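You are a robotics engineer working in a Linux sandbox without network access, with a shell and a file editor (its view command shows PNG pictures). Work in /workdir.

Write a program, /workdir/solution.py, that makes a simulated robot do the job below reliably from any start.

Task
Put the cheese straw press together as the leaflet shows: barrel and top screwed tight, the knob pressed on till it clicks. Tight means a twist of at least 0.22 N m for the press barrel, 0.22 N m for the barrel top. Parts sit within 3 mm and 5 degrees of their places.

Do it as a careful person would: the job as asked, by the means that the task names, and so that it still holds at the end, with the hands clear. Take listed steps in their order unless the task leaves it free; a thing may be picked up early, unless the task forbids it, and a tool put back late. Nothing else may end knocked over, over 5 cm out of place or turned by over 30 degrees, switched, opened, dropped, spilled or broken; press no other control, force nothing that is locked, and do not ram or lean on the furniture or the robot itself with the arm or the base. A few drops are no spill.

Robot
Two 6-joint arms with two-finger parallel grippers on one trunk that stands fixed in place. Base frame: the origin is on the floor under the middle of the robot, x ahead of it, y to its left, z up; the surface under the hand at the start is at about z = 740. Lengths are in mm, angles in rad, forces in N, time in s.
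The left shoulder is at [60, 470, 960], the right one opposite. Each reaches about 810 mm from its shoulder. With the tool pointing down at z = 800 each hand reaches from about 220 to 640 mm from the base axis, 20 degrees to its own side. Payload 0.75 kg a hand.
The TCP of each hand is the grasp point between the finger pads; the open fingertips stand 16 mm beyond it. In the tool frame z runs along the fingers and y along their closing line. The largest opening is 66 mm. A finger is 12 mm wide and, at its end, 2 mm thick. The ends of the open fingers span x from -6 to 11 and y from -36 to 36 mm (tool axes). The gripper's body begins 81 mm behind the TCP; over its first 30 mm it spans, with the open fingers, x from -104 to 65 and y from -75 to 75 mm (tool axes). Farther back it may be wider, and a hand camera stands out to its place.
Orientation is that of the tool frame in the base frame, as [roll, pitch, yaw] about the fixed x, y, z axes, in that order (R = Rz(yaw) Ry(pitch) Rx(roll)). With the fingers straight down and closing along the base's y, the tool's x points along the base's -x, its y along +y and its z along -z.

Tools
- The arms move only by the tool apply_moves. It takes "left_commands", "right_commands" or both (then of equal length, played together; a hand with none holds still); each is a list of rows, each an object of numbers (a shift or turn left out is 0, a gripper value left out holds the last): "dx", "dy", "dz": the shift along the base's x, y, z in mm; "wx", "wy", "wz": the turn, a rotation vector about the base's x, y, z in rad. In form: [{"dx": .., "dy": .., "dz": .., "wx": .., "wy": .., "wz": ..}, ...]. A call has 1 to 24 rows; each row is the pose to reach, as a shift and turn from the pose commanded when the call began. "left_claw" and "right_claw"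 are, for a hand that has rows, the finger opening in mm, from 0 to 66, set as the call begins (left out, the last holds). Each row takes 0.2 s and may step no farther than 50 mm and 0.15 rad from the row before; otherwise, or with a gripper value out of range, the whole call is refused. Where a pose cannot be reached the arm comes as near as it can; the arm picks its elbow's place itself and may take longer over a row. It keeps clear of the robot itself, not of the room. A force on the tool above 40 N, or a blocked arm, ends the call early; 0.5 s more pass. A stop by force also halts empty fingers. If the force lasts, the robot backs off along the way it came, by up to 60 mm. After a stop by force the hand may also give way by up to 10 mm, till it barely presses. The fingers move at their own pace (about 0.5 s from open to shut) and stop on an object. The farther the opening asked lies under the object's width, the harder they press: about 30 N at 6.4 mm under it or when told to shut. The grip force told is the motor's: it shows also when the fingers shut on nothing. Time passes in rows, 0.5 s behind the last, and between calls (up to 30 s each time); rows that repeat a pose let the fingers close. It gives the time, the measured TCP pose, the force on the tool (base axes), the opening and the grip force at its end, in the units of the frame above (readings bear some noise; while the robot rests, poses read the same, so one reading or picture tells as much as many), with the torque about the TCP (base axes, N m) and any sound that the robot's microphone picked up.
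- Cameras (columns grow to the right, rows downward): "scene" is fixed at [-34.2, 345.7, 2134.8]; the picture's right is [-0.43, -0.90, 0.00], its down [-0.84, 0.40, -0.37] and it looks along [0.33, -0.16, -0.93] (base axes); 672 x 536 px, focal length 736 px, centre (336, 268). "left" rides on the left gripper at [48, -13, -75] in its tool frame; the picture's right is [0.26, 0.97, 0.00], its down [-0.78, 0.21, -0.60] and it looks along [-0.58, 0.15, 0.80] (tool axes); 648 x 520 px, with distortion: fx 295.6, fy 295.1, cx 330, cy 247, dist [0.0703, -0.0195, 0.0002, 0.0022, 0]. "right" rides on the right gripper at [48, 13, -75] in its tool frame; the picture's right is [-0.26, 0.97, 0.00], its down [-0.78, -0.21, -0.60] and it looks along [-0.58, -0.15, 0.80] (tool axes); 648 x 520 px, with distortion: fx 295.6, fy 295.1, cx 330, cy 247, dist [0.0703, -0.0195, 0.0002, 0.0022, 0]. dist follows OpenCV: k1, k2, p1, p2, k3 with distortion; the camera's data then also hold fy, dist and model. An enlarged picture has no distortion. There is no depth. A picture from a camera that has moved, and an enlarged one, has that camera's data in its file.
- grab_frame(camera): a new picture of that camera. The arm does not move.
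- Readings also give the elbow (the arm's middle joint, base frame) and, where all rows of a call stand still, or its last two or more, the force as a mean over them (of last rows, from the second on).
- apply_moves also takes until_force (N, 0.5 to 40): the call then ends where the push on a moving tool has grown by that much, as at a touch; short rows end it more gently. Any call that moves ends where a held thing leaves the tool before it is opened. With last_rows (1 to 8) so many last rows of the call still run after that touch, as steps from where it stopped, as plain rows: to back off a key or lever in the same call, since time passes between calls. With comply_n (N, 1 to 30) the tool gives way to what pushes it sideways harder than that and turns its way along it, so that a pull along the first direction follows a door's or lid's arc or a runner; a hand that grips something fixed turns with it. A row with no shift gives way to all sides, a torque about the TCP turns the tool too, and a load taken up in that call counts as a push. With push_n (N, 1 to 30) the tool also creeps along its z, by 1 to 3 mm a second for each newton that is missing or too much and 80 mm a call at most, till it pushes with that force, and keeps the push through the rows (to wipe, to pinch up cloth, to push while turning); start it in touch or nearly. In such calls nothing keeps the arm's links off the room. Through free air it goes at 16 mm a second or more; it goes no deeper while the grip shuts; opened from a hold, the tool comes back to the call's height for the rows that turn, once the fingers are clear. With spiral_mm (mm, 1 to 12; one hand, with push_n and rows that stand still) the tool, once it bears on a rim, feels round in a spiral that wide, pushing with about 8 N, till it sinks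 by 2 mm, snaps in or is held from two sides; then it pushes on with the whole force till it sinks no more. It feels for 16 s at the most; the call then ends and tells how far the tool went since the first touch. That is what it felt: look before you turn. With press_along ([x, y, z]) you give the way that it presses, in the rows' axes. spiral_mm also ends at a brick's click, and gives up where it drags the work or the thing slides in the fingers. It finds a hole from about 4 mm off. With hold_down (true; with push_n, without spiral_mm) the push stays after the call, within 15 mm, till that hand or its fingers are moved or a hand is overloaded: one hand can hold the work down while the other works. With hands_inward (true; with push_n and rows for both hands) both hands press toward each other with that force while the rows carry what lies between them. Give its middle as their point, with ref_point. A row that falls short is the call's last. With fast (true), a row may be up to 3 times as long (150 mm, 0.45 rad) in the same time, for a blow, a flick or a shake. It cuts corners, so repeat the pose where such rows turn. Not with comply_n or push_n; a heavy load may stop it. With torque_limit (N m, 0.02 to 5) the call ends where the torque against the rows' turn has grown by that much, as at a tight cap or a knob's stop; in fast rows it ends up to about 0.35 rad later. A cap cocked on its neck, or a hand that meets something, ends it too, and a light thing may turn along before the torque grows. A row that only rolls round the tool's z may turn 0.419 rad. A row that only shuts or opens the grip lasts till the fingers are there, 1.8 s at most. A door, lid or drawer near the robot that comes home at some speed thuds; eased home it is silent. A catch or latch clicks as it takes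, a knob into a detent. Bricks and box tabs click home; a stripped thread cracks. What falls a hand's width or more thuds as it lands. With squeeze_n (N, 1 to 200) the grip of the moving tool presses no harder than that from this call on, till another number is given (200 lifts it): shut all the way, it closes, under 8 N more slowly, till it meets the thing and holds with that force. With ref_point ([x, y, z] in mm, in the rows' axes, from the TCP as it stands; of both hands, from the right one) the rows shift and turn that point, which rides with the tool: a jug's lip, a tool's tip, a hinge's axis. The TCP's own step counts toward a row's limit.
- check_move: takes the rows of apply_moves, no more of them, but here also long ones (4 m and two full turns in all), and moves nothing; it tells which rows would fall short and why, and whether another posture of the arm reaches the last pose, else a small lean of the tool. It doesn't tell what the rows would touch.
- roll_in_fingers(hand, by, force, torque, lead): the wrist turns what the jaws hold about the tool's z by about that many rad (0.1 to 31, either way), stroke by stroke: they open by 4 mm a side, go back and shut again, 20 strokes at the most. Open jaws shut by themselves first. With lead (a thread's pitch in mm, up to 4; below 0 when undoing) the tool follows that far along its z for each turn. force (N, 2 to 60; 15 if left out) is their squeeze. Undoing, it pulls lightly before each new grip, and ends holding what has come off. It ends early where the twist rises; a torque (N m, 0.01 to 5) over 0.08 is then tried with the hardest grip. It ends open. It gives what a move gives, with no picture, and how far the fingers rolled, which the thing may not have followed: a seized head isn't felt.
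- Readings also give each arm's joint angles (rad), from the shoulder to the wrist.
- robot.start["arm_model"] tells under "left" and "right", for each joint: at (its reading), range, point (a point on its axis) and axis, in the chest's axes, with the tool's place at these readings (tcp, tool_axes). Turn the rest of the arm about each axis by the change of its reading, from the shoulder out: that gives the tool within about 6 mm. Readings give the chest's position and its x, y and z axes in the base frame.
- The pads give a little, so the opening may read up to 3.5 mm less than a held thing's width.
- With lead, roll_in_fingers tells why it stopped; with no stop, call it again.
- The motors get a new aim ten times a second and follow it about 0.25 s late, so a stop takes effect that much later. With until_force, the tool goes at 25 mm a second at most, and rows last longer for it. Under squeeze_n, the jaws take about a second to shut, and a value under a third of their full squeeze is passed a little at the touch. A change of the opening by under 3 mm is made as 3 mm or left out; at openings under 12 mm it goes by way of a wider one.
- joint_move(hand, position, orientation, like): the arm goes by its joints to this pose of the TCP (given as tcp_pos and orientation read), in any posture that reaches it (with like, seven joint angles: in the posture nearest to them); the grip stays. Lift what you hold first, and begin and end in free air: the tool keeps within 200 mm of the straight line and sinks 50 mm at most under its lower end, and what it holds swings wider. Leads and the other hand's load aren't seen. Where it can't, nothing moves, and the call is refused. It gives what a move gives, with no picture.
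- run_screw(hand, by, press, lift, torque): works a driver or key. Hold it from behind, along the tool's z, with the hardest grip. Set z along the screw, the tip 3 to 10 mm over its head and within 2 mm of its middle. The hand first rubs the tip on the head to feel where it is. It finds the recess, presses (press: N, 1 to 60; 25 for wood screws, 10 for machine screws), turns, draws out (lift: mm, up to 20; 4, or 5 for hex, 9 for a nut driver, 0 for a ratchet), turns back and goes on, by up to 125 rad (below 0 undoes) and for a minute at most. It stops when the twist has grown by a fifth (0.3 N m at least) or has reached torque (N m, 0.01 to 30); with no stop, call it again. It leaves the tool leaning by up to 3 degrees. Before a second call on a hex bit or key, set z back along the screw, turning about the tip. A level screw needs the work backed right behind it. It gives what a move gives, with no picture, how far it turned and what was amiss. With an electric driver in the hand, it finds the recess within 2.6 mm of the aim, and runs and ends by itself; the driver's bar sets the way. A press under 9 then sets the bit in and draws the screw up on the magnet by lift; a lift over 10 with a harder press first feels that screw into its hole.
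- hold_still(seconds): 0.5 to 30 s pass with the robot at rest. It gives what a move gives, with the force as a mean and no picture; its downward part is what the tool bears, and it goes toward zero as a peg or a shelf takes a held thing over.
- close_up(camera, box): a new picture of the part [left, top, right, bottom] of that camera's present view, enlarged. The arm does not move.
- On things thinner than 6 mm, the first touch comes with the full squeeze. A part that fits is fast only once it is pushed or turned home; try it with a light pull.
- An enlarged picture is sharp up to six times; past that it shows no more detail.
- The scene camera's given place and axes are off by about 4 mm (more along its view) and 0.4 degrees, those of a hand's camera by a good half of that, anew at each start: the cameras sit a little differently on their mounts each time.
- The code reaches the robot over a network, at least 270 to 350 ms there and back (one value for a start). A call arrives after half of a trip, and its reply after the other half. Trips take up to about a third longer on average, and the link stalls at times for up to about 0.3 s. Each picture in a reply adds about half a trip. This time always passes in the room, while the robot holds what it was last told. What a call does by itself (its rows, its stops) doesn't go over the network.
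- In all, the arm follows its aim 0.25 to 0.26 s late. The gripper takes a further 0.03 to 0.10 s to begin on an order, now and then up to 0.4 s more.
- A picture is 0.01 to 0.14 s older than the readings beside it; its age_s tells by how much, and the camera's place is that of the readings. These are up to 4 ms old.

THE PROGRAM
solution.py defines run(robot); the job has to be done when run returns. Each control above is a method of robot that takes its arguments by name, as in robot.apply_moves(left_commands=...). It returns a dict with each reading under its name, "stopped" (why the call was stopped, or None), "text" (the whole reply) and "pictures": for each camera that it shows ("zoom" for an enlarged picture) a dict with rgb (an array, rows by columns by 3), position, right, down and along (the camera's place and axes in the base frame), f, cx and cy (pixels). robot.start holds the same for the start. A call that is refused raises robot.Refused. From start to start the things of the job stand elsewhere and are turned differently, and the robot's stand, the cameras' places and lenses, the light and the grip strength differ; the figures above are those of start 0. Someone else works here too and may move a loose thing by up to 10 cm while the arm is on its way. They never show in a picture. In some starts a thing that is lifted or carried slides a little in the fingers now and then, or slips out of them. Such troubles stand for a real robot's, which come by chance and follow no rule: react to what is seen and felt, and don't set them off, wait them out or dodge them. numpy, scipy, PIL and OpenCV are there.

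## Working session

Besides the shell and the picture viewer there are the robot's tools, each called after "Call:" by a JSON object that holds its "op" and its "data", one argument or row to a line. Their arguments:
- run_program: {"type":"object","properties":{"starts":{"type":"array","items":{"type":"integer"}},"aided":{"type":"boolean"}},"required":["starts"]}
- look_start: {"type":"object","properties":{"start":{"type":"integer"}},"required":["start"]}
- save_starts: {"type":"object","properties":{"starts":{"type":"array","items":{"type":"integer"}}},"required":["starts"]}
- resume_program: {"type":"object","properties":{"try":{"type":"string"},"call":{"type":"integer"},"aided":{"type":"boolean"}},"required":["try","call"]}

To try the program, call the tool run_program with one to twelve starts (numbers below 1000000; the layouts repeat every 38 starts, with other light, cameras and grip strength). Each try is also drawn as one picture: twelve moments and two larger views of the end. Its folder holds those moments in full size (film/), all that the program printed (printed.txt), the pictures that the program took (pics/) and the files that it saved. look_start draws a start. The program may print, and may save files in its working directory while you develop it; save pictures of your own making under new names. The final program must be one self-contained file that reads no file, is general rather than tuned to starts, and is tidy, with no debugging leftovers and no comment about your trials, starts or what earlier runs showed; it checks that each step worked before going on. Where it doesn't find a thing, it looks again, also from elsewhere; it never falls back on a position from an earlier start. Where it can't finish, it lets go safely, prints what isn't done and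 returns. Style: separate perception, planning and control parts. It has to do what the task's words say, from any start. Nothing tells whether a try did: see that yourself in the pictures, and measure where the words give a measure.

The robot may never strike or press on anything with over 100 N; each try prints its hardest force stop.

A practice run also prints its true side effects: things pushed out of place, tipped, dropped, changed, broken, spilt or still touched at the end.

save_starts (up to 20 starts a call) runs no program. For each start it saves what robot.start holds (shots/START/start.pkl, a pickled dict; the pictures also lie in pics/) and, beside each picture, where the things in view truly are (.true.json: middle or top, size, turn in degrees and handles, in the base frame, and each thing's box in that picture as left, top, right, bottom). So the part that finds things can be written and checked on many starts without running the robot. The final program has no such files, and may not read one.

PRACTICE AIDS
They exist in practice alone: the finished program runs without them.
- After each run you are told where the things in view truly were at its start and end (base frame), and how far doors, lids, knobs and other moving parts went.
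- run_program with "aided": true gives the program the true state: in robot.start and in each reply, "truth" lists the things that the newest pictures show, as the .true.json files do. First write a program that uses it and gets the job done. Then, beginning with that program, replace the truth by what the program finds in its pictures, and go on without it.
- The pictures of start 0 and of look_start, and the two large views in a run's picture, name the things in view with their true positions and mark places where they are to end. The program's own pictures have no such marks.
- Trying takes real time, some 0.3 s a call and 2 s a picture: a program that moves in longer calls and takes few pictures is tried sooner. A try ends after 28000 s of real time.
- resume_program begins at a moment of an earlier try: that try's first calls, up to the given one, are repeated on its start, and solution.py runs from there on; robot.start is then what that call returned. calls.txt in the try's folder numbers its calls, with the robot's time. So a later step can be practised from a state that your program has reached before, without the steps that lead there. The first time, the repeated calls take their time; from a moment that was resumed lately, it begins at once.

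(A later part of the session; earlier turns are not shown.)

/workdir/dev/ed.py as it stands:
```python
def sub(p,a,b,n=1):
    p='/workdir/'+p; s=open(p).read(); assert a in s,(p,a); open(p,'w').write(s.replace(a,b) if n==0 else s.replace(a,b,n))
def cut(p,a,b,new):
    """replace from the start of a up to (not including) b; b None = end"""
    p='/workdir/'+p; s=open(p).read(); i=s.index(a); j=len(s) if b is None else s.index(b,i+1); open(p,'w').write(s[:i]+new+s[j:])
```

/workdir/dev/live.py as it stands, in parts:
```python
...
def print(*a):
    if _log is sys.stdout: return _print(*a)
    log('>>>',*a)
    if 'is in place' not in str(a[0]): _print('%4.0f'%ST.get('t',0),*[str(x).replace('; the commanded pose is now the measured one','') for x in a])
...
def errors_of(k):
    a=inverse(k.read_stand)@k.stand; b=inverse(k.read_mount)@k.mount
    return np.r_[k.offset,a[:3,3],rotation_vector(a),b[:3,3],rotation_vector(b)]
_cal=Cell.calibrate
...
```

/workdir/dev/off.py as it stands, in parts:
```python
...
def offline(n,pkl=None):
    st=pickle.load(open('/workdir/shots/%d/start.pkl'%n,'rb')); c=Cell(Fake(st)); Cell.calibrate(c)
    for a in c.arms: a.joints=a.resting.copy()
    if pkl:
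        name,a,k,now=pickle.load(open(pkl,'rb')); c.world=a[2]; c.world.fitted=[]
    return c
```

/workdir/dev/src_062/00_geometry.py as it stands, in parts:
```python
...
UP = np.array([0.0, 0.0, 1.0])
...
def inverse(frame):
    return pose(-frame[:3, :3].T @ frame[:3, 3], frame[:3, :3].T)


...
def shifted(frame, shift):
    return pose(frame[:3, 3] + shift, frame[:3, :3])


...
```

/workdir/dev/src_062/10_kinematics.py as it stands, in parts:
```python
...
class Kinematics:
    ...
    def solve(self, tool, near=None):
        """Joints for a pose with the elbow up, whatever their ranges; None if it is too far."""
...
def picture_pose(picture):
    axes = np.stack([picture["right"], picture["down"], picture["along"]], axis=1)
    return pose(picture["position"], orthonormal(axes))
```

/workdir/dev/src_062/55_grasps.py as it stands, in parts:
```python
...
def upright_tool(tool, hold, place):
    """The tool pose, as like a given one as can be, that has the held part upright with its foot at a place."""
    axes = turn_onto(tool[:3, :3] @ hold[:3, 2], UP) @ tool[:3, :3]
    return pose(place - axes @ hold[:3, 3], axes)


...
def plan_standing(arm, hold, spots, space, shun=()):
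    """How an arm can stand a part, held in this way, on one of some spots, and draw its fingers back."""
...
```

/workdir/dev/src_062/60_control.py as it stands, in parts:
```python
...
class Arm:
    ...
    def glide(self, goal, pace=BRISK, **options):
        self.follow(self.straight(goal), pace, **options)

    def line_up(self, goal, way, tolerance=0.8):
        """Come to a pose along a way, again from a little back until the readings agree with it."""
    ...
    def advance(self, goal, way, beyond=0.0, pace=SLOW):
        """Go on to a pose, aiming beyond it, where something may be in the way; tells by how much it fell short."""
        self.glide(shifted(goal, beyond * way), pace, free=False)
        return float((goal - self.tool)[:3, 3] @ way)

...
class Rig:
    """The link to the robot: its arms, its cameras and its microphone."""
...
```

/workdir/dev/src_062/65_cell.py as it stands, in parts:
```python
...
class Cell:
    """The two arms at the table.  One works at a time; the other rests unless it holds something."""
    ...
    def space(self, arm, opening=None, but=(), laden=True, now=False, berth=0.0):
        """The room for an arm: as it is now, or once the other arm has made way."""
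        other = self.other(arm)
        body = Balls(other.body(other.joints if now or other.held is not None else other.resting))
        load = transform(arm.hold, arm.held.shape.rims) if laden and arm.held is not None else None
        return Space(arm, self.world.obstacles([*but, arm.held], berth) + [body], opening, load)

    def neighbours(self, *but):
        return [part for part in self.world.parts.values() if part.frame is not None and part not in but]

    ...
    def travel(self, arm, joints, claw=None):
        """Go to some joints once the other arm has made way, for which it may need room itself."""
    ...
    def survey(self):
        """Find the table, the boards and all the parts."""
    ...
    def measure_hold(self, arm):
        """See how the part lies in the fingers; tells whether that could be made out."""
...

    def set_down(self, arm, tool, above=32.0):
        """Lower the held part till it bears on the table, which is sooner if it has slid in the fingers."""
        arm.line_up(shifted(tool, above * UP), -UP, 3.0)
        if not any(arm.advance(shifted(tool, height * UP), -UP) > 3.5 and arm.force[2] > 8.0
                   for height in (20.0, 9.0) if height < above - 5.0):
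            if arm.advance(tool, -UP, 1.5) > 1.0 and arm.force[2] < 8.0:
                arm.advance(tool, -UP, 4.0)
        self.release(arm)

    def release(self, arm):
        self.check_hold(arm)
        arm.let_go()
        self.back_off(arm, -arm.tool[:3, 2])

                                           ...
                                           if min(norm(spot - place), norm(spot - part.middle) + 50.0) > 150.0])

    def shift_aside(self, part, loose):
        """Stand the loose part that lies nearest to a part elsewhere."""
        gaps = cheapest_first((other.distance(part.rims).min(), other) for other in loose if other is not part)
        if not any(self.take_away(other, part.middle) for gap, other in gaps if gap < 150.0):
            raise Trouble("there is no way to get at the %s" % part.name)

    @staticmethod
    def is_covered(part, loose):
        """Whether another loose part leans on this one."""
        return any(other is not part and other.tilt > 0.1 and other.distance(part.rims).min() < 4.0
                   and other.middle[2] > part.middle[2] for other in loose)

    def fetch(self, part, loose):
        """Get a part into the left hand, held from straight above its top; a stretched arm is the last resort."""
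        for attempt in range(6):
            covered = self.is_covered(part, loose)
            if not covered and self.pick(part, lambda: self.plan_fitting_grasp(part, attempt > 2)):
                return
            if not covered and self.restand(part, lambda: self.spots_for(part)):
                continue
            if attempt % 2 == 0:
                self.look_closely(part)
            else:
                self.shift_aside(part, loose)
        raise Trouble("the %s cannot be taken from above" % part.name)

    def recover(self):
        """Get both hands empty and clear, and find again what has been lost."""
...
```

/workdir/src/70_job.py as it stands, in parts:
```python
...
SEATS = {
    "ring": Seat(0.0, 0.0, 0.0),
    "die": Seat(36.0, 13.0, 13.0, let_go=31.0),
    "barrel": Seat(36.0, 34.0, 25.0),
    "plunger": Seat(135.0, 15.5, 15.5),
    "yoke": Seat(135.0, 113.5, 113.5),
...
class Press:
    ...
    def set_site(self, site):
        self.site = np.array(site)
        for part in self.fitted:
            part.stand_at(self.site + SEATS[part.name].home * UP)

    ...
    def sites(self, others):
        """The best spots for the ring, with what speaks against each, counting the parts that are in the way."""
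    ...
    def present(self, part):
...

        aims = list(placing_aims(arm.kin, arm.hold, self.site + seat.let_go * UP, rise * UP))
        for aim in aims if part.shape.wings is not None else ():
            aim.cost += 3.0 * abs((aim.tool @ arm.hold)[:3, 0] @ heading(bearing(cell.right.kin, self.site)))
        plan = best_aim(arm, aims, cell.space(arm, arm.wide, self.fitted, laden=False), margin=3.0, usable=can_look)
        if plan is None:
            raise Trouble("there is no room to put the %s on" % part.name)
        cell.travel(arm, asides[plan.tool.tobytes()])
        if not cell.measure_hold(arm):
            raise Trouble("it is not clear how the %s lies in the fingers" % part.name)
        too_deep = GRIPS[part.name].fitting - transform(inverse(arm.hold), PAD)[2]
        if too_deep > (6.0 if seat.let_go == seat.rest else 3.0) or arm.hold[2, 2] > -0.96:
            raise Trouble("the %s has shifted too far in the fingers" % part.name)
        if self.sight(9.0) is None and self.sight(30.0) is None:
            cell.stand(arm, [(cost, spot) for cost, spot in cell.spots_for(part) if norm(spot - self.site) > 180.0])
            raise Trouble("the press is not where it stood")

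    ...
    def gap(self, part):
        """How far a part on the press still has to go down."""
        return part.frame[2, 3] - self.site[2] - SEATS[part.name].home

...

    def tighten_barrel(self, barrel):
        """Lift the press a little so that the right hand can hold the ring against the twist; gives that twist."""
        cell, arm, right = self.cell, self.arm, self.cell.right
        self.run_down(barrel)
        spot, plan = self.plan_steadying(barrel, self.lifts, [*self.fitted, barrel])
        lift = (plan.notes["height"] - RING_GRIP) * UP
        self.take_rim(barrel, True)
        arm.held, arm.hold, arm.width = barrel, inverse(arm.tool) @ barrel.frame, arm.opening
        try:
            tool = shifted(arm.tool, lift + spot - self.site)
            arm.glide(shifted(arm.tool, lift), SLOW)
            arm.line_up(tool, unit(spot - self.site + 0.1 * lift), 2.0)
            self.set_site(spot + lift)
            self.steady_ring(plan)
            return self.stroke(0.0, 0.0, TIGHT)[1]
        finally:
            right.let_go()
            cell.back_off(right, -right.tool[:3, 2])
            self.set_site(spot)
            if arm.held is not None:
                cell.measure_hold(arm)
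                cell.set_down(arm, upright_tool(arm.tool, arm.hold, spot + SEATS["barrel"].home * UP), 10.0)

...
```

```bash
cd /workdir && cat src/50_routes.py; sed -n 215,327p src/20_shapes.py; grep -n "def free_spots" -A28 src/55_grasps.py; grep -n "def upright_tool" -A10 src/55_grasps.py; grep -n "def vantages" -A22 src/*.py
```

```text
# ======================================================================================
# Planning: clearance, routes and places to look from
# ======================================================================================

SIGHT = unit([-0.3, 0.0, 0.95])
WRIST_GAP, STRAIGHT_WRIST = 0.3, 0.2


class Space:
    """The room that one arm, with what it holds, has among given obstacles."""

    def __init__(self, arm, obstacles, opening=None, load=None):
        self.kin, self.obstacles = arm.kin, obstacles
        self.balls = hand_balls(arm.hand, arm.opening if opening is None else opening)
        if load is not None:
            self.balls = np.vstack([self.balls, np.c_[load, np.zeros(len(load))]])

    def gaps(self, path, obstacles=None):
        """The gap to each obstacle and to the arm itself, for each set of joints on a path."""
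        upper, fore, hand = map(np.array, zip(*(arm_balls(self.kin, q, self.balls) for q in path)))
        balls = np.concatenate([upper[:, 3:], fore, hand], axis=1)
        gaps = [(obstacle.distance(balls[..., :3]) - balls[..., 3]).min(axis=1) for obstacle in obstacles or self.obstacles]
        own = np.linalg.norm(hand[:, :, None, :3] - upper[:, None, :, :3], axis=-1)
        return np.array(gaps + [(own - hand[:, :, None, 3] - upper[:, None, :, 3]).min(axis=(1, 2))])

    def clearance(self, path, obstacles=None):
        return self.gaps(path, obstacles).min(axis=0)

    def is_free(self, path, margins):
        """Whether a path keeps its margins, which may be less only on the way from and to its ends."""
        tips = np.array([self.kin.forward(q)[:3, 3] for q in path])
        gaps = self.clearance(path)
        ramps = [gaps[end] - 1.5 + 0.2 * np.linalg.norm(tips - tips[end], axis=1) for end in (0, -1)]
        return bool(np.all(gaps >= np.minimum(margins, np.minimum(*ramps))))


def postures(kin, tool, near):
    """The usable ways to reach a pose, the one nearest to given joints first."""
    found = []
    for side in (1.0, -1.0):
        joints = kin.solve(tool, np.array([0.0, 0.0, 0.0, 0.0, side, 0.0]))
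        if (joints is not None and kin.room(joints).min() > 0.03 and joints[2] > 0.42
                and abs(joints[4]) > WRIST_GAP and abs(joints[3]) < 2.0):
            found.append(joints)
    return sorted(found, key=lambda joints: travel_cost(near, joints))


def travel_cost(a, b):
    return float(np.abs(a - b) @ [1.0, 1.0, 1.0, 0.6, 0.6, 0.25]) + 2.0 * (a[4] * b[4] < 0)


def straight_path(kin, begin, goal):
    """Joints along the straight way from given joints to a pose; None where the arm cannot follow it."""
    first = kin.forward(begin)
    step = difference(first, goal)
    count = int(max(norm(step[:3]) / 10.0, norm(step[3:]) / 0.06)) + 1
    path = [begin]
    for k in range(count):
        joints = kin.solve(blend(first, goal, (k + 1) / count), path[-1])
        if (joints is None or kin.room(joints).min() < 0.0 or np.abs(joints - path[-1]).max() > 0.3
                or abs(joints[4]) < min(0.7 * STRAIGHT_WRIST, abs(begin[4]))):
            return None
        path.append(joints)
    return path[1:]


def joint_path(begin, end):
    """Even steps between two sets of joints; the wrist does not roll while it is nearly straight."""
    count = int(np.max(np.abs(end - begin) / [0.04, 0.04, 0.05, 0.1, 0.08, 0.15])) + 1
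    path = np.linspace(begin, end, count + 1)[1:]
    bent = np.abs(path[:, 4]) > WRIST_GAP - 0.05
    if bent.any():
        path[:, [3, 5]] = begin[[3, 5]] + np.outer(np.cumsum(bent) / bent.sum(), (end - begin)[[3, 5]])
    return list(path)


def raised(kin, joints, rise):
    """A path that goes up by so much, drawing in towards the shoulder where the reach asks for it."""
    if rise == 0.0:
        return []
    tool = kin.forward(joints)
    inward = unit((kin.shoulder - tool[:3, 3]) * [1.0, 1.0, 0.0])
    for share in (0.0, 0.3, 0.7):
        path = straight_path(kin, joints, shifted(tool, rise * (UP + share * inward)))
        if path is not None and path[-1][2] > min(0.35, joints[2]) and min(abs(q[4]) for q in path) > STRAIGHT_WRIST:
            return path
    return None


def plan_way_out(space, joints, way, length):
    """A straight path out from among things: along a way if that is free, else steeper or shorter."""
    tool, least = space.kin.forward(joints), np.minimum(space.gaps([joints]), 4.0) - 2.0
    paths = [straight_path(space.kin, joints, shifted(tool, share * length * unit(way + lift * UP)))
             for share in (1.0, 0.7, 0.4, 0.2) for lift in (0.0, 0.6, 2.0, 20.0)]
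    paths = [path for path in paths if path is not None and path[-1][2] > min(0.3, joints[2] - 0.05)]
    return max(paths, key=lambda path: min(0.0, (space.gaps(path) - least).min()), default=[joints])


def way_into_the_open(space, joints):
    """A path of small steps towards where the room round the arm grows most."""
    path, way, steps = [joints], np.zeros(6), np.diag([0.015, 0.015, 0.02, 0.04, 0.04, 0.06])
    while len(path) < 50 and 0.0 < space.clearance(path[-1:])[0] < 60.0:
        crowding = np.exp(-space.gaps(np.vstack([path[-1] - steps, path[-1] + steps])) / 8.0).sum(axis=0)
        way = 0.6 * way + 0.4 * unit(crowding[:6] - crowding[6:])
        joints = np.clip(path[-1] + way @ steps, space.kin.low + 0.03, space.kin.high - 0.03)
        joints[2] = max(joints[2], min(path[0][2], 0.42))
        joints[4] = math.copysign(max(abs(joints[4]), min(abs(path[0][4]), WRIST_GAP)), joints[4])
        path.append(joints)
    return path


def plan_route(space, begin, end):
    """A free path between two sets of joints, which winds out from among things at its ends if it has to."""
    path = arched_route(space, begin, end)
    if path is not None:
        return path
    head, tail = way_into_the_open(space, begin), way_into_the_open(space, end)
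    path = arched_route(space, head[-1], tail[-1]) if space.clearance(head + tail).min() > 0.0 else None
    return path and head[1:] + path + tail[-2::-1]


def arched_route(space, begin, end):
    """The lowest free path between two sets of joints that goes up, across and down."""
    kin = space.kin
    rises = sorted(itertools.product((0.0, 40.0, 90.0, 160.0, 240.0), repeat=2), key=sum)
    ups = {rise: raised(kin, begin, rise) for rise, _ in rises}
    downs = {rise: raised(kin, end, rise) for rise, _ in rises}
    detours = np.random.default_rng(0).normal(size=(8, 6)) * [0.3, 0.25, 0.25, 0.0, 0.0, 0.0] + [0, -0.45, 0.15, 0, 0, 0]
    for margin, end_margin in ((28.0, 28.0), (14.0, 14.0), (14.0, 6.0)):
        for detour in (None, *detours):
            for first, last in rises if detour is None else rises[::6]:
                if ups[first] is None or downs[last] is None:
                    continue
                head, tail = [begin] + ups[first], downs[last][::-1] + [end]
                stops = [head[-1], tail[0]]
                if detour is not None:
                    stops.insert(1, np.clip((head[-1] + tail[0]) / 2.0 + detour, kin.low + 0.4, kin.high - 0.4))
                    stops[1][4] = math.copysign(max(abs(stops[1][4]), WRIST_GAP), stops[1][4])
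                across = [q for a, b in zip(stops, stops[1:]) for q in joint_path(a, b)]
                margins = np.repeat([end_margin, margin, end_margin], [len(head), len(across), len(tail) - 1])
                if space.is_free(head + across + tail[1:], margins):
                    return head[1:] + across + tail[1:]
    return None


def bearing(kin, point):
    return math.atan2(point[1] - kin.shoulder[1], point[0] - kin.shoulder[0])


def aimed_tool(kin, axes, target, distance):
    """The tool pose with these axes whose camera has the target in the part of its view that is free."""
    return pose(target - axes @ (SIGHT * distance + kin.mount[:3, 3]), axes)


def vantages(space, near, target, distance, tilts=(0.0, 0.25, 0.5, 0.75, -0.25), swings=(0.0, 0.5, -0.5, 1.0, -1.0)):
    """Free joints from which the hand's camera sees a target, the plainest first."""
    for swing, tilt in sorted(itertools.product(swings, tilts), key=lambda pair: abs(pair[0]) + abs(pair[1] - tilts[0])):
        axes = tool_axes(bearing(space.kin, target) + swing, tilt)
        for joints in postures(space.kin, aimed_tool(space.kin, axes, target, distance), near):
            if space.clearance([joints])[0] > 22.0:
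                yield joints


def leaflet_stations(space, sheet, count, seed):
    """Joints, as unlike each other as can be, from which the hand's camera sees the leaflet."""
    random = np.random.default_rng(seed)
    choices = []
    for _ in range(6000):
        target = transform(sheet, [random.uniform(-90.0, 90.0), random.uniform(110.0, 190.0), 0.0])
        axes = tool_axes(random.uniform(-1.3, 1.7), random.uniform(0.2, 1.5), random.uniform(-math.pi, math.pi))
        if (axes @ SIGHT) @ sheet[:3, 2] > -0.55:
            continue
        joints = space.kin.solve(aimed_tool(space.kin, axes, target, random.uniform(280.0, 540.0)))
        if (joints is not None and space.kin.room(joints).min() > 0.3 and joints[4] > 0.4 and abs(joints[3]) < 1.5
                and space.clearance([joints])[0] > 40.0):
            choices.append(joints)
            if len(choices) == 70:
                break
    if len(choices) < count:
        raise Trouble("there is no room to look at the leaflet")
    spots = np.array(choices) * [2.5, 2.0, 2.0, 1.2, 1.5, 0.6]
    chosen = [0]
    while len(chosen) < count:
        chosen.append(int(cdist(spots, spots[chosen]).min(axis=1).argmax()))
    return sorted((choices[k] for k in chosen), key=lambda joints: joints[5] - joints[3])


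def resting_joints(arm, obstacles, eye):
    """A folded posture off the table in which the arm hides least of it from the scene camera."""
    x, y, z = np.meshgrid(np.arange(280.0, 830.0, 60.0), np.arange(-350.0, 700.0, 60.0), (TABLE_Z, TABLE_Z + 150.0))
    watched = np.stack([x, y, z], axis=-1)[(z == TABLE_Z) | ((x > 680.0) & (y > -50.0) & (y < 520.0))]
    space = Space(arm, obstacles, 66.0)
    choices = [np.array([waist, lift, bend, 0.0, 1.55, 0.0]) for waist in (-0.9, -0.45, 0.0, 0.45)
               for lift, bend in ((-0.45, 1.95), (-0.6, 2.25))]
    choices = [joints for joints, gap in zip(choices, space.clearance(choices)) if gap > 25.0]
    return min(choices, key=lambda joints: 4.0 * joints[0] + np.sum(
        Balls(np.vstack(arm_balls(arm.kin, joints, space.balls))).hides(watched, eye)))


    def distance(self, points):
        return self.shape.distance(transform(inverse(self.frame), points))

    def hides(self, points, eye):
        local = inverse(self.frame)
        return self.shape.hides(transform(local, points), transform(local, eye))


FINGERTIP = 16.0
PAD = np.array([2.5, 0.0, 9.0])
FINGER_BALLS = np.array([(x, y, z, radius) for xs, y, z, radius in (
    ((-1, 3, 7), 1, 15, 1.2), ((-3.5, 2, 7.5), 3.5, 8, 2.5), ((-5.5, 1, 8), 6, 0, 4), ((-8, 8.5), 9, -10, 6),
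    ((-11, 9), 12.5, -22, 8.5), ((-15, 0, 13), 15.5, -36, 10.5), ((-17, 0, 16), 17.5, -50, 12),
    ((-11, 11), 18, -66, 12)) for x in xs], float)
FINGER_HULL = np.array([(x, y, z) for xs, ys, z in (((-3, 9), (-0.7, 3), 17), ((-30, 29), (4.5, 28), -45))
                        for x in xs for y in ys], float)
BODY_BALLS = np.array([(x, y, z, radius) for xs, ys, z, radius in (
    ((-9, 9), (-63, -42, -21, 0, 21, 42, 63), -89, 14), ((-27, 22), (-38, -13, 13, 38), -101, 15), ((0,), (-46, 46), -104, 18),
    ((-97, -73), (-10, 10), -108, 18), ((-97, -73), (0,), -124, 23), ((-48, -18, 14), (0,), -118, 25),
    ((0,), (0,), -150, 42), ((0,), (0,), -195, 45)) for x in xs for y in ys], float)


def hand_balls(hand, opening):
    """Balls (x, y, z, radius) in the tool frame that fill the fingers, the gripper and its camera."""
    finger = FINGER_BALLS + [0.0, opening / 2.0, 0.0, 0.0]
    camera = [50.0, -13.0 if hand == "left" else 13.0, -84.0, 20.0]
    return np.vstack([finger, finger * [1, -1, 1, 1], BODY_BALLS, camera])


def moved_balls(frame, balls):
    return np.c_[transform(frame, balls[:, :3]), balls[:, 3]]


def arm_balls(kin, joints, balls):
    """The balls of the base and upper arm, those of the forearm, and the hand's, in the base frame."""
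    _, elbow, wrist, tool = kin.chain(joints)
    upper = [(*(kin.shoulder - 70.0 * UP), 85.0)] + [(*(kin.shoulder + (elbow - kin.shoulder) * share), 48.0)
                                                     for share in (0.0, 0.25, 0.5, 0.75, 1.0)]
    fore = [(*(elbow + (wrist - elbow) * share), 40.0) for share in (0.2, 0.4, 0.6, 0.8)]
    return np.array(upper), np.array(fore), moved_balls(tool, balls)


class Balls:
    """An obstacle made of balls."""

    def __init__(self, balls):
        self.balls = balls

    def distance(self, points):
        return (cdist(points.reshape(-1, 3), self.balls[:, :3]) - self.balls[:, 3]).min(axis=1).reshape(points.shape[:-1])

    def hides(self, points, eye):
        rays = points - eye
        length = np.linalg.norm(rays, axis=-1, keepdims=True)
        centres = self.balls[:, :3] - eye
        along = (rays / length) @ centres.T
        near = np.sum(centres ** 2, axis=1) - along ** 2 < self.balls[:, 3] ** 2
        return np.any(near & (along > 0.0) & (along < length), axis=-1)


class Berth:
    """An obstacle with some room to spare round it."""

    def __init__(self, obstacle, width):
        self.obstacle, self.width = obstacle, width

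    def distance(self, points):
        return self.obstacle.distance(points) - self.width


BOARD_SIZE = np.array([250.0, 300.0, 10.0])
PLATFORM = Block.between([-240.0, -605.0, 700.0], [185.0, 605.0, 835.0])
POLE = Block.between([-260.0, -60.0, 700.0], [-60.0, 60.0, 2000.0])


class World:
    """What is known of the table and the things on it; what is not known yet counts as filled."""

    def __init__(self):
        self.parts = {name: Part(shape) for name, shape in SHAPES.items()}
        self.fitted, self.boards = [], []
        self.leaflet = Block.between([660.0, -200.0, 0.0], [2e3, 2e3, 1010.0])
        self.table_low, self.table_high = np.array([190.0, -600.0]), np.array([1000.0, 660.0])

    def obstacles(self, but=(), berth=0.0):
        """All that is in the way, with a berth round the parts that are on the press."""
        floor = Block.between([-2e3, -2e3, 0.0], [2e3, 2e3, TABLE_Z])
        wall = Block.between([-2e3, self.table_high[1] + 5.0, 0.0], [2e3, 3e3, 3e3])
        things = [Berth(part, berth * (part in self.fitted)) if part.frame is not None else
                  Block.between([190.0, -2e3, 0.0], [2e3, 2e3, TABLE_Z + 15.0 + part.shape.height])
                  for part in self.parts.values() if part not in but]
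        return [floor, wall, PLATFORM, POLE, self.leaflet] + self.boards + things

    def on_table(self, points, margin=0.0):
        return np.all((points[..., :2] > self.table_low + margin) & (points[..., :2] < self.table_high - margin), axis=-1)

    def board_gap(self, points):
        """How far points lie from the nearest board, seen from above; below zero on it."""
        return np.min([np.full(np.shape(points)[:-1], 1e3)] + [
            box_distance((np.abs(transform(inverse(board.frame), points)) - board.half)[..., :2])
            for board in self.boards], axis=0)

    def is_sunk(self, part):
        """Whether a part would have to lie inside a board."""
        rims = part.rims
        return bool(np.any((self.board_gap(rims) < -9.0) & (rims[:, 2] < TABLE_Z + BOARD_SIZE[2] - 6.0)))

    def floors(self, point, length):
        """The heights, of the table or a board, on which a thing of this length may rest near a point."""
        gap = self.board_gap(point)
        return [TABLE_Z] * bool(gap > -length) + [TABLE_Z + BOARD_SIZE[2]] * bool(gap < 12.0)


142:def free_spots(world, part, kin, others, farthest=DOWN_REACH[1]):
143-    """Flat and free places for a part, best where a hand can take it from above, and what speaks against each."""
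144-    spots = table_grid(TABLE_Z, np.maximum(world.table_low + [55.0, 120.0], [285.0, -450.0]),
145-                       (620.0, world.table_high[1] - 150.0), 18.0).reshape(-1, 3)
146-    edge = world.board_gap(spots)
147-    spots[edge < 0.0, 2] += BOARD_SIZE[2]
148-    reach = level_reach(kin, spots)
149-    room = np.min([other.distance(spots + height * UP) - 35.0 * (other.rims[:, 2].max() > TABLE_Z + 90.0)
150-                   for other in others for height in (8.0, 40.0)] + [world.leaflet.distance(spots + 20.0 * UP) - 40.0], axis=0)
151-    room -= part.shape.span
152-    good = (reach > DOWN_REACH[0]) & (reach < farthest) & (np.abs(edge) > part.shape.radius + 14.0) & (room > 28.0)
153-    cost = (0.003 * np.linalg.norm(spots - part.middle, axis=1) + 0.03 * np.maximum(0.0, 70.0 - room)
154-            + 0.02 * np.maximum(0.0, 60.0 - np.abs(edge)) + 0.5 * (edge < 0.0)
155-            + 0.008 * np.maximum(0.0, world.table_low[0] + 130.0 - spots[:, 0])
156-            + 0.02 * np.maximum(0.0, reach - DOWN_REACH[1]))
157-    return cheapest_first(zip(cost[good], spots[good]))
158-
159-
160-def cheapest_first(entries):
161-    return sorted(entries, key=lambda entry: entry[0])
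162-
163-
164-def plan_standing(arm, hold, spots, space, shun=()):
165-    """How an arm can stand a part, held in this way, on one of some spots, and draw its fingers back."""
166-    def can_leave(aim):
167-        back = postures(arm.kin, shifted(aim.tool, -45.0 * aim.tool[:3, 2]), arm.joints)
168-        return bool(back) and space.clearance(back[:1])[0] > 0.0
169-
170-    longest = 595.0 + arm.kin.HAND * math.hypot(hold[2, 0], hold[2, 1])
124:def upright_tool(tool, hold, place):
125-    """The tool pose, as like a given one as can be, that has the held part upright with its foot at a place."""
126-    axes = turn_onto(tool[:3, :3] @ hold[:3, 2], UP) @ tool[:3, :3]
127-    return pose(place - axes @ hold[:3, 3], axes)
128-
129-
130-def placing_aims(kin, hold, place, back, cost=0.0, count=16):
131-    """The ways, spun about the vertical, to have a held part upright with its foot at a place."""
132-    closing = hold[1, :3]
133-    first = bearing(kin, place) + math.pi / 2.0 - math.atan2(closing[1], closing[0])
134-    for spin in first + np.arange(count) * 2.0 * math.pi / count:
src/50_routes.py:155:def vantages(space, near, target, distance, tilts=(0.0, 0.25, 0.5, 0.75, -0.25), swings=(0.0, 0.5, -0.5, 1.0, -1.0)):
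src/50_routes.py-156-    """Free joints from which the hand's camera sees a target, the plainest first."""
src/50_routes.py-157-    for swing, tilt in sorted(itertools.product(swings, tilts), key=lambda pair: abs(pair[0]) + abs(pair[1] - tilts[0])):
src/50_routes.py-158-        axes = tool_axes(bearing(space.kin, target) + swing, tilt)
src/50_routes.py-159-        for joints in postures(space.kin, aimed_tool(space.kin, axes, target, distance), near):
src/50_routes.py-160-            if space.clearance([joints])[0] > 22.0:
src/50_routes.py-161-                yield joints
src/50_routes.py-162-
src/50_routes.py-163-
src/50_routes.py-164-def leaflet_stations(space, sheet, count, seed):
src/50_routes.py-165-    """Joints, as unlike each other as can be, from which the hand's camera sees the leaflet."""
src/50_routes.py-166-    random = np.random.default_rng(seed)
src/50_routes.py-167-    choices = []
src/50_routes.py-168-    for _ in range(6000):
src/50_routes.py-169-        target = transform(sheet, [random.uniform(-90.0, 90.0), random.uniform(110.0, 190.0), 0.0])
src/50_routes.py-170-        axes = tool_axes(random.uniform(-1.3, 1.7), random.uniform(0.2, 1.5), random.uniform(-math.pi, math.pi))
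src/50_routes.py-171-        if (axes @ SIGHT) @ sheet[:3, 2] > -0.55:
src/50_routes.py-172-            continue
src/50_routes.py-173-        joints = space.kin.solve(aimed_tool(space.kin, axes, target, random.uniform(280.0, 540.0)))
src/50_routes.py-174-        if (joints is not None and space.kin.room(joints).min() > 0.3 and joints[4] > 0.4 and abs(joints[3]) < 1.5
src/50_routes.py-175-                and space.clearance([joints])[0] > 40.0):
src/50_routes.py-176-            choices.append(joints)
src/50_routes.py-177-            if len(choices) == 70:
```

```bash
cd /workdir; cat dev/stub_replay.py dev/stub_survey.py dev/ed.py; cat runs/063_start334/pics/009_left.json; echo; for d in runs/061_start* runs/059_start*; do grep -B3 "tighten_barrel" $d/log.txt | grep -E "advance|line_up" | cut -c1-140; done; sed -n 164,185p src/55_grasps.py; sed -n 1,60p src/30_views.py; cat runs/055_start37/printed.txt | head -30
```

```text
import sys; sys.path.insert(0,'/workdir/dev')
import live
from live import *
def run(robot):
    spy=Spy(robot); S=pickle.load(open('/workdir/dev/cal/%s'%open('/workdir/dev/key.txt').read().strip(),'rb'))
    live._print(robot.start['text'][:700])
    for k in ('left_tcp_pos','left_joint angles'): live._print(robot.start[k])
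import sys; sys.path.insert(0,'/workdir/dev')
import live
from live import *
def run(robot):
    cell = Cell(Spy(robot)); cell.calibrate()
    Cell.search = lambda s, views=(): keep('find', ([], views, s.world, None), {})
    cell.survey()
    live._print(cell.world.table_low, cell.world.table_high)
def sub(p,a,b,n=1):
    p='/workdir/'+p; s=open(p).read(); assert a in s,(p,a); open(p,'w').write(s.replace(a,b) if n==0 else s.replace(a,b,n))
def cut(p,a,b,new):
    """replace from the start of a up to (not including) b; b None = end"""
    p='/workdir/'+p; s=open(p).read(); i=s.index(a); j=len(s) if b is None else s.index(b,i+1); open(p,'w').write(s[:i]+new+s[j:])
{"position": [565.8, 104.1, 1226.6], "right": [-0.105, -0.9381, 0.3302], "down": [-0.9888, 0.0629, -0.1355], "along": [0.1063, -0.3407, -0.9341], "f": 295.6, "cx": 330.0, "cy": 247.0, "fy": 295.1, "dist": [0.0703, -0.0195, 0.0002, 0.0022, 0], "model": "radial", "age_s": 0.019}
 539 #220   line_up left [ 0.7  0.1 -1.9] F [ 0.3 -0.1 -0.8] Mz 0.01 op 46.6
 541 #221   advance left z 873 [ 0.7  0.3 -0.1] [1.5] F [ 0.6 -0.1 11.6] Mz 0.01 op 46.6
 671 #301   line_up left [-1.3  0.  -1. ] F [ 1.7 -0.7 -1.3] Mz 0.02 op 47.2
 673 #302   advance left z 874 [-0.3 -0.7 -0.6] [1.5] F [ 0.7 -0.4  5.9] Mz 0.02 op 47.2
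 630 #277   line_up left [ 0.8 -0.5 -0.8] F [ 0.5 -0.1 -1.1] Mz -0.01 op 46.8
 632 #278   advance left z 872 [ 0.5 -0.4 -0.6] [1.5] F [0.4 0.2 5.2] Mz 0.01 op 46.8
 673 #306   line_up left [ 0.1  0.9 -1.1] F [ 0.2 -0.1 -1.6] Mz -0.01 op 46.8
 675 #307   advance left z 871 [-0.3  0.8 -0.8] [1.5] F [0.6 0.4 5.4] Mz 0.01 op 46.8
 614 #275   line_up left [-0.1  0.2 -0.1] F [ 0.1 -0.6 -0.8] Mz 0.04 op 47.4
 616 #276   advance left z 873 [ 0.1  0.4 -0.8] [1.5] F [ 0.2 -0.2  4.9] Mz 0.00 op 47.4
 615 #277   line_up left [-0.7  0.9 -0.6] F [ 0.9 -1.  -1.3] Mz -0.01 op 46.9
 617 #278   advance left z 871 [-0.2  0.7 -0.2] [1.5] F [0.6 0.1 7.9] Mz -0.01 op 46.9
 697 #315   line_up left [-0.3  0.3 -1.6] F [ 0.5 -0.5 -1.1] Mz 0.04 op 47.4
 699 #316   advance left z 872 [-0.3  0.3 -1.6] [1.5] F [0.1 0.1 6.2] Mz 0.01 op 47.4
 549 #242   line_up left [-0.7 -0.7 -0. ] F [ 1.  -0.9 -1.1] Mz -0.02 op 47.3
 551 #243   advance left z 873 [-0.1 -1.2 -1. ] [1.5] F [ 1.2 -0.8  2.6] Mz -0.02 op 47.3
 622 #281   line_up left [-0.1 -0.3 -0.8] F [ 0.4 -1.  -1. ] Mz 0.01 op 46.8
 624 #282   advance left z 871 [-0.1 -0.1 -0.3] [1.5] F [0.4 0.2 7. ] Mz -0.01 op 46.8
 627 #279   line_up left [-1.6  0.2 -0. ] F [ 0.3 -0.8 -1. ] Mz -0.01 op 47.3
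 630 #280   advance left z 873 [-1.2 -0.2 -0.3] [1.5] F [ 0.1 -0.4  4.9] Mz -0.01 op 47.3
 663 #289   line_up left [-0.7  0.3 -0.5] F [ 0.8 -0.5 -1. ] Mz 0.00 op 46.7
 665 #290   advance left z 872 [-0.1 -0.1 -0.5] [1.5] F [-0.2  0.1  4.2] Mz -0.03 op 46.7
 608 #270   line_up left [-1.3  0.7 -1.3] F [ 0.2 -0.2 -0.9] Mz -0.01 op 46.5
 609 #271   advance left z 874 [-1.2  1.  -0.9] [1.5] F [ 0.1 -0.5  5.5] Mz -0.04 op 46.5
 620 #276   line_up left [ 0.1 -0.3 -0.7] F [ 0.5 -0.6 -1.2] Mz -0.03 op 46.8
 622 #277   advance left z 873 [ 0.7  0.7 -1.2] [1.5] F [ 0.5 -0.5  4.6] Mz -0.01 op 46.8
 555 #252   line_up left [-0.6  0.3 -1.2] F [ 0.9 -1.  -1.2] Mz 0.00 op 47.4
 556 #253   advance left z 873 [-0.1 -0.3 -0.1] [1.5] F [-0.4  0.1  1.6] Mz 0.04 op 47.4
 612 #277   line_up left [-0.8  2.  -1.6] F [ 0.2 -1.2 -1.1] Mz 0.01 op 46.8
 614 #278   advance left z 872 [-0.4  1.3 -0.8] [1.5] F [-1.1  1.5  5.5] Mz -0.05 op 46.8
def plan_standing(arm, hold, spots, space, shun=()):
    """How an arm can stand a part, held in this way, on one of some spots, and draw its fingers back."""
    def can_leave(aim):
        back = postures(arm.kin, shifted(aim.tool, -45.0 * aim.tool[:3, 2]), arm.joints)
        return bool(back) and space.clearance(back[:1])[0] > 0.0

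    longest = 595.0 + arm.kin.HAND * math.hypot(hold[2, 0], hold[2, 1])
    spots = [entry for entry in spots if level_reach(arm.kin, entry[1]) < longest]
    spots = spots[:24] + spots[24::len(spots) // 32 + 1]
    for first in range(0, len(spots), 8):
        aims = [aim for cost, spot in spots[first:first + 8] for aim in placing_aims(arm.kin, hold, spot, LIFT * UP, cost, 12)]
        best = best_aim(arm, aims, space, shun, usable=can_leave)
        if best is not None:
            return best
    return None


def laying_aims(world, part, hold, spots, others):
    """Ways to put a held part on its side, or else upside down, flat and clear of others over some spots."""
    shape, roll = part.shape, rot_z(-math.atan2(hold[2, 1], hold[2, 0]))
    for tilt, turn in itertools.product((shape.lying, math.pi), np.arange(16) * math.pi / 8.0):
        axes = rot_z(turn) @ rot_y(tilt) @ roll
# ======================================================================================
# Perception: pictures
# ======================================================================================

MASK_STEP = 4
EDGE_STEP = 0.035
SHADE_AXES = np.array([[1 / 3, 1 / 3, 1 / 3], [1.6, -1.6, 0.0], [0.0, -1.2, 1.2]], np.float32)


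class View:
    """An undistorted picture and the best known pose of the camera that took it."""

    def __init__(self, picture, camera, nominal=None, joints=None):
        self.rgb = np.asarray(picture["rgb"], np.uint8)
        self.size = np.array(self.rgb.shape[1::-1])
        self.focal = float(picture["f"])
        self.centre = np.array([picture["cx"], picture["cy"]]) - 0.5
        self.camera = camera
        self.joints = joints
        self.read_frame = picture_pose(picture)
        self.frame = self.read_frame
        self.tool = None
        self.doubt = 2.0 if camera == "scene" else 0.6
        if nominal is not None:
            self.drift = inverse(nominal.forward(joints) @ nominal.read_mount) @ self.read_frame
            self.drift = nominal.read_mount @ self.drift @ inverse(nominal.read_mount)
        self.covered = np.zeros(self.size[::-1] // MASK_STEP + 1, np.uint8)
        self.wood = None
        self._shades, self._grain = {}, {}

    @property
    def eye(self):
        return self.frame[:3, 3]

    def project(self, points, frame=None):
        frame = self.frame if frame is None else frame
        local = (np.asarray(points, float) - frame[:3, 3]) @ frame[:3, :3]
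        depth = np.maximum(local[..., 2:], 1e-3)
        return local[..., :2] / depth * self.focal + self.centre

    def rays(self, pixels, frame=None):
        frame = self.frame if frame is None else frame
        flat = (np.asarray(pixels, float) - self.centre) / self.focal
        return flat @ frame[:3, :2].T + frame[:3, 2]

    def on_plane(self, pixels, origin, normal, frame=None):
        frame = self.frame if frame is None else frame
        rays = self.rays(pixels, frame)
        return frame[:3, 3] + rays * ((origin - frame[:3, 3]) @ normal / (rays @ normal))[..., None]

    def inside(self, pixels, border=0.0):
        return np.all((pixels >= border) & (pixels <= self.size - 1 - border), axis=-1)

    def cover(self, corners):
        """Leave out what a convex body takes up in the picture."""
        if np.all((corners - self.eye) @ self.frame[:3, 2] > 1.0):
            pixels = np.clip(self.project(corners) / MASK_STEP, -3e4, 3e4).round().astype(np.int32)
            cv2.fillConvexPoly(self.covered, cv2.convexHull(pixels), 1)

    def cover_balls(self, balls):
time: 671.0
left_tcp_pos: [207.3, 542.3, 1016.7]
left_orientation: [3.14, -0.063, -2.688]
left_ft_force: [0.4, 1.1, 0.2]
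left_mean force: [0.91, 0.2, -0.2]
left_torque: [-0.01, 0.0, -0.03]
left_opening: 65.9
left_finger_force: 0.0
left_joint angles: [-0.454, -0.607, 0.0, 2.258, -0.002, 1.552, 0.0]
left_elbow: [-49.9, 415.9, 1239.9]
right_tcp_pos: [281.9, 14.0, 879.4]
right_orientation: [3.129, 0.017, -1.995]
right_ft_force: [0.1, 1.6, 10.4]
right_mean force: [0.45, 1.7, 9.21]
right_torque: [-0.17, 0.07, -0.02]
right_opening: 8.7
right_finger_force: 33.6
right_joint angles: [1.136, 0.696, 0.0, 1.121, 0.014, 1.307, -0.014]
right_elbow: [160.0, -254.0, 1151.9]
right joints allow a turn about the tool's z of: [2.967, -2.967]
chest position: [-0.3, 0.0, 960.1]
chest axes: [[1.0, 0.0, 0.0001], [0.0, 1.0, 0.0], [-0.0001, 0.0, 1.0]]
None [{'name': 'plunger', 'centre': [282.0, 11.0, 822.0], 'size': [40.0, 40.0, 164.0], 'yaw': -106.0, 'tilt': 0, 'foot_top_z': [740.0, 904.0]}]
None [{'name': 'plunger', 'centre': [282.0, 11.0, 822.0], 'size': [40.0, 40.0, 164.0], 'yaw': -106.0, 'tilt': 0, 'foot_top_z': [740.0, 904.0]}]
None [{'name': 'plunger', 'centre': [282.0, 11.0, 822.0], 'size': [40.0, 40.0, 164.0], 'yaw': -106.0, 'tilt': 0, 'foot_top_z': [740.0, 904.0]}]
None [{'name': 'plunger', 'centre': [282.0, 11.0, 822.0], 'size': [40.0, 40.0, 164.0], 'yaw': -106.0, 'tilt': 0, 'foot_top_z': [740.0, 904.0]}]
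None [{'name': 'plunger', 'centre': [282.0, 11.0, 822.0], 'size': [40.0, 40.0, 164.0], 'yaw': -106.0, 'tilt': 0, 'foot_top_z': [740.0, 904.0]}]
None [{'name': 'plunger', 'centre': [282.0, 11.0, 822.0], 'size': [40.0, 40.0, 164.0], 'yaw': -106.0, 'tilt': 0, 'foot_top_z': [740.0, 904.0]}]
```

Call:
{"op": "save_starts", "data": {
  "starts": [334]
}}

```text
shots/334: start.pkl, pics/000_scene.true.json, pics/000_right.true.json, pics/000_left.true.json
```

```bash
cd /workdir && cp -r src dev/src_063 && python - <<'E'
import sys; sys.path.insert(0,'dev')
from ed import *
sub('src/65_cell.py','''    def set_down(self, arm, tool, above=32.0):
        """Lower the held part till it bears on the table, which is sooner if it has slid in the fingers."""
        arm.line_up(shifted(tool, above * UP), -UP, 3.0)
        if not any(arm.advance(shifted(tool, height * UP), -UP) > 3.5 and arm.force[2] > 8.0
                   for height in (20.0, 9.0) if height < above - 5.0):
            if arm.advance(tool, -UP, 1.5) > 1.0 and arm.force[2] < 8.0:
                arm.advance(tool, -UP, 4.0)
        self.release(arm)
''','''    @staticmethod
    def lower(arm, tool, above):
        """Lower the held part till it bears, which is sooner if it has slid or meets something; tells by how much."""
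        arm.line_up(shifted(tool, above * UP), -UP, 3.0)
        if not any(arm.advance(shifted(tool, height * UP), -UP) > 3.5 and arm.force[2] > 8.0
                   for height in (20.0, 9.0) if height < above - 5.0):
            if arm.advance(tool, -UP, 1.5) > 1.0 and arm.force[2] < 8.0:
                arm.advance(tool, -UP, 4.0)
        return (arm.tool - tool)[2, 3]

    def set_down(self, arm, tool):
        self.lower(arm, tool, 32.0)
        self.release(arm)
''')
sub('src/70_job.py','''    def tighten_barrel(self, barrel):''','''    def carry_off(self):
        """Take the press, which hangs in the left hand, over another site; tells whether there is one."""
        cell, arm, ring = self.cell, self.arm, self.parts["ring"]
        hanging = (SEATS["barrel"].home + 15.0) * UP
        spots = [(cost, spot + hanging) for cost, spot in self.sites(cell.neighbours(ring))]
        plan = plan_standing(arm, arm.hold, spots, cell.space(arm, arm.wide, laden=False), cell.neighbours(ring))
        if plan is not None:
            arm.glide(shifted(arm.tool, 50.0 * UP))
            cell.travel(arm, plan.before)
            self.set_site(plan.notes["place"] - hanging)
        return plan is not None

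    def stand_again(self):
        """Set the lifted press down, and elsewhere if it comes to bear on something that has been moved under it."""
        cell, arm = self.cell, self.arm
        for tries_left in (2, 1, 0):
            cell.measure_hold(arm)
            short = cell.lower(arm, upright_tool(arm.tool, arm.hold, self.site + SEATS["barrel"].home * UP), 20.0)
            if short < 3.5 or not tries_left or not self.carry_off():
                return cell.release(arm)
            print("The press did not reach the table; setting it down elsewhere.")

    def tighten_barrel(self, barrel):''')
sub('src/70_job.py','''                cell.measure_hold(arm)
                cell.set_down(arm, upright_tool(arm.tool, arm.hold, spot + SEATS["barrel"].home * UP), 10.0)
''','''                self.stand_again()
''')
E
grep -n "set_down\|^LIFT\|LIFT =\|STAND_OFF" src/*.py | head; sed -n 130,141p src/55_grasps.py; grep -n "def best_aim" -A32 src/55_grasps.py
cat > dev/offline.py <<'E'
import sys; sys.path.insert(0,'/workdir/dev')
from live import *
import json
from PIL import Image
S=pickle.load(open('/workdir/shots/334/start.pkl','rb'))
D='/workdir/runs/063_start334/pics/'
files=[f for f in sorted(glob.glob(D+'*.png')) if 0<int(os.path.basename(f)[:3])<=100]
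def load(f):
    p=json.load(open(f[:-4]+'.json')); p['rgb']=np.array(Image.open(f).convert('RGB')); return p
class Fake:
    start=S; Refused=RuntimeError
    def grab_frame(s,camera): return {'pictures':{camera:s.pic}}
    def close_up(s,camera,box): return {'pictures':{'zoom':s.pic}}
R=Fake(); cell=Cell(R)
_look=Rig.look
def look(s,camera,points=None,margin=0.0):
    f=files.pop(0); R.pic=load(f)
    assert ('scene' in f or 'zoom' in f)==(camera=='scene') and (camera=='scene' or camera in f),(f,camera)
    if camera!='scene':
        a=s.arms[camera]; t=picture_pose(R.pic)@inverse(a.nominal.read_mount)
        q=a.nominal.solve(t,a.joints)
        if q is None: q=a.nominal.solve(t)
        _print(os.path.basename(f),np.round((q-a.joints)*100))
        a.joints=q
    return _look(s,camera,points,margin)
Rig.look=look
def go(s,arm,joints,claw=None): arm.joints=np.array(joints)
Cell.go=go
_cal(cell)
Cell.hand_view=lambda s,*a,**k:[]
cell.survey()
for p in cell.world.parts.values(): _print(p.name,p.middle)
pickle.dump(dict({a.hand:errors_of(a.kin) for a in cell.arms},scene=cell.rig.scene_error,page=cell.page,world=cell.world,wood=cell.rig.wood),open('/workdir/dev/state334.pkl','wb'))
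E
time python dev/offline.py
```

```text
src/55_grasps.py:6:STAND_OFF, LIFT, BERTH = 70.0, 45.0, 20.0
src/55_grasps.py:107:            yield Aim(cost, tool, -STAND_OFF * tool[:3, 2], hold=inverse(local), height=height, width=width,
src/55_grasps.py:201:        yield Aim(abs(swing) + 0.15 * rank, pose(site + height * UP - axes @ PAD, axes), -STAND_OFF * axes[:, 2], height=height)
src/55_grasps.py:211:        yield Aim(2.0 * abs(spin) + 3.0 * abs(lean) + 8.0 * abs(skew), tool, -STAND_OFF * tool[:3, 2],
src/55_grasps.py:220:        yield Aim(0.0, frame @ local, STAND_OFF * frame[:3, 2], hold=inverse(local), height=grip.fitting, width=grip.width)
src/55_grasps.py:229:        yield Aim(abs(side) + abs(x - 370.0) / 300.0 + (z - 1050.0) / 300.0, tool, -STAND_OFF * tool[:3, 2], frame=frame)
src/65_cell.py:40:    def back_off(self, arm, way, length=STAND_OFF):
src/65_cell.py:281:            self.back_off(arm, -way, STAND_OFF - 28.0)
src/65_cell.py:316:        self.set_down(arm, upright_tool(arm.tool, arm.hold, plan.notes["place"]))
src/65_cell.py:340:        self.set_down(arm, pose(laid.frame[:3, 3], axes) @ inverse(arm.hold))
def placing_aims(kin, hold, place, back, cost=0.0, count=16):
    """The ways, spun about the vertical, to have a held part upright with its foot at a place."""
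    closing = hold[1, :3]
    first = bearing(kin, place) + math.pi / 2.0 - math.atan2(closing[1], closing[0])
    for spin in first + np.arange(count) * 2.0 * math.pi / count:
        yield Aim(cost, pose(place, rot_z(spin)) @ inverse(hold), back, place=place)


def level_reach(kin, points):
    return np.linalg.norm((points - kin.shoulder)[..., :2], axis=-1)


53:def best_aim(arm, aims, space, shun=(), margin=0.4, usable=None):
54-    """The cheapest aim that the arm can go to through a space, best at some distance from things to shun."""
55-    ranked = cheapest_first((aim.cost + posture_cost(joints, arm.joints), aim, joints) for aim in aims
56-                            for joints in postures(arm.kin, aim.tool, arm.joints))
57-    best = None
58-    for cost, aim, joints in ranked[:400]:
59-        if best is not None and cost >= best.cost:
60-            break
61-        if space.clearance([joints])[0] < margin:
62-            continue
63-        path = straight_path(arm.kin, joints, shifted(aim.tool, aim.back))
64-        if path is None or path[-1][2] < 0.33 or min(abs(q[4]) for q in path) < WRIST_GAP - 0.05:
65-            continue
66-        path = [joints] + path[::-2]
67-        if space.clearance(path).min() < margin or (usable is not None and not usable(aim)):
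68-            continue
69-        cost += 15.0 * max(0.0, BENT_ELBOW - path[1][2])
70-        if shun:
71-            cost += 0.3 * max(0.0, 12.0 - space.clearance(path, shun).min())
72-        if best is None or cost < best.cost:
73-            best = Aim(cost, aim.tool, aim.back, **aim.notes)
74-            best.arm, best.before = arm, path[1]
75-    return best
76-
77-
78-def squared_frame(part, kin):
79-    """The part's pose, spun so that its y axis is level, or the other way up if it is alike both ways."""
80-    frame = part.turned_over if part.name in ("collar", "yoke") and part.tilt > math.pi / 2.0 else part.frame
81-    if part.shape.wings is not None:
82-        return frame
83-    axis = frame[:3, 2]
84-    if abs(axis[2]) > 0.94:
85-        turn = rot_z(bearing(kin, part.middle)) @ rot_y(math.pi * (axis[2] < 0.0))Traceback (most recent call last):
  File "/workdir/dev/offline.py", line 29, in <module>
    _cal(cell)
    ^^^^
NameError: name '_cal' is not defined

real	0m1.015s
user	0m0.741s
sys	0m0.174s
```

```bash
cd /workdir && python - <<'E'
import sys; sys.path.insert(0,'dev')
from ed import *
sub('src/65_cell.py','''which is sooner if it has slid or meets something; tells by how much."""''','''which is sooner if it has slid in the fingers or meets something."""''')
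sub('src/65_cell.py','''        return (arm.tool - tool)[2, 3]
''','')
cut('src/70_job.py','    def stand_again(self):','    def tighten_barrel','''    def stand_again(self, barrel):
        """Set the lifted press down, and elsewhere if it comes to bear on something that has been moved under it."""
        cell, arm = self.cell, self.arm
        for tries_left in (2, 1, 0):
            cell.measure_hold(arm)
            cell.lower(arm, upright_tool(arm.tool, arm.hold, self.site + SEATS["barrel"].home * UP), 20.0)
            if self.gap(barrel) > 2.0:
                cell.measure_hold(arm)
            if self.gap(barrel) < 3.5 or not tries_left or not self.carry_off():
                return cell.release(arm)
            print("The press did not get down to the table; standing it elsewhere.")

''')
sub('src/70_job.py','self.stand_again()','self.stand_again(barrel)')
sub('dev/offline.py','from live import *','import live\nfrom live import *\n_cal=live._cal; _print=live._print')
E
time python dev/offline.py
```

```text
009_left.png [ 0.  1. -0. -0. -1.  0.]
013_left.png [-0. -0.  2.  3. -0. -2.]
017_left.png [-0. -1.  1.  2. -0. -3.]
021_left.png [-0. -0.  1.  0.  0. -0.]
026_left.png [ 0. -0.  0.  0.  1.  0.]
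030_left.png [-0.  0. -0. -0.  0. -0.]
033_left.png [ 0.  0.  1.  0.  0. -1.]
035_left.png [ 0. -1.  2. -0. -1. -0.]
039_left.png [-0.  1. -0. -0. -0.  0.]
042_left.png [ 1.  1. -1. -0.  1. -0.]
048_right.png [-0.  2. -2. -1.  1.  1.]
050_right.png [ 0.  2. -2. -0. -0.  1.]
053_right.png [-0.  0. -0.  1.  0. -1.]
055_right.png [-0.  3. -6.  2.  2. -3.]
058_right.png [-0. -0.  1. -0. -0.  0.]
060_right.png [ 0.  2. -4. -0.  2.  2.]
063_right.png [-1.  1. -0.  1. -1. -2.]
066_right.png [ 1.  0. -1. -1.  0.  2.]
070_right.png [-0. -0.  0.  0.  0. -0.]
072_right.png [ 0.  1. -1. -0.  1.  0.]
084_right.png [-0. -1.  1.  0. -0. -1.]
087_right.png [ 0.  1. -1.  0.  0.  1.]
089_right.png [-1.  0. -1. -0.  1. -1.]
093_left.png [ 0.  0.  0.  0. -1.  1.]
095_left.png [ 0.  1. -1. -0.  1.  0.]
097_left.png [ 0.  0. -0.  0.  1. -0.]
100_left.png [-0.  0. -1. -0.  0. -0.]
   0 #0 find ['ring', 'die', 'barrel', 'plunger', 'yoke', 'top', 'collar', 'knob'] knob 0.74 [ 252. -187.  763.] 0; yoke 0.71 [322. 281. 754.] 0; top 0.70 [ 565. -184.  747.] 1; plunger 0.66 [342. -82. 821.] 0; ring 0.63 [407.   6. 756.] 0; die 0.62 [547. 236. 754.] 1; collar 0.59 [ 387. -138.  749.] 8; barrel 0.57 [455. 261. 803.] 0;
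ring [407.5   6.5 756.3]
die [547.3 235.7 754.2]
barrel [455.1 261.1 803.5]
plunger [342.1 -81.7 821.2]
yoke [321.5 281.2 754.1]
top [ 565.3 -184.1  746.7]
collar [ 386.8 -138.4  749.2]
knob [ 251.7 -187.3  763.5]
real	0m19.571s
user	0m18.165s
sys	0m0.394s
```

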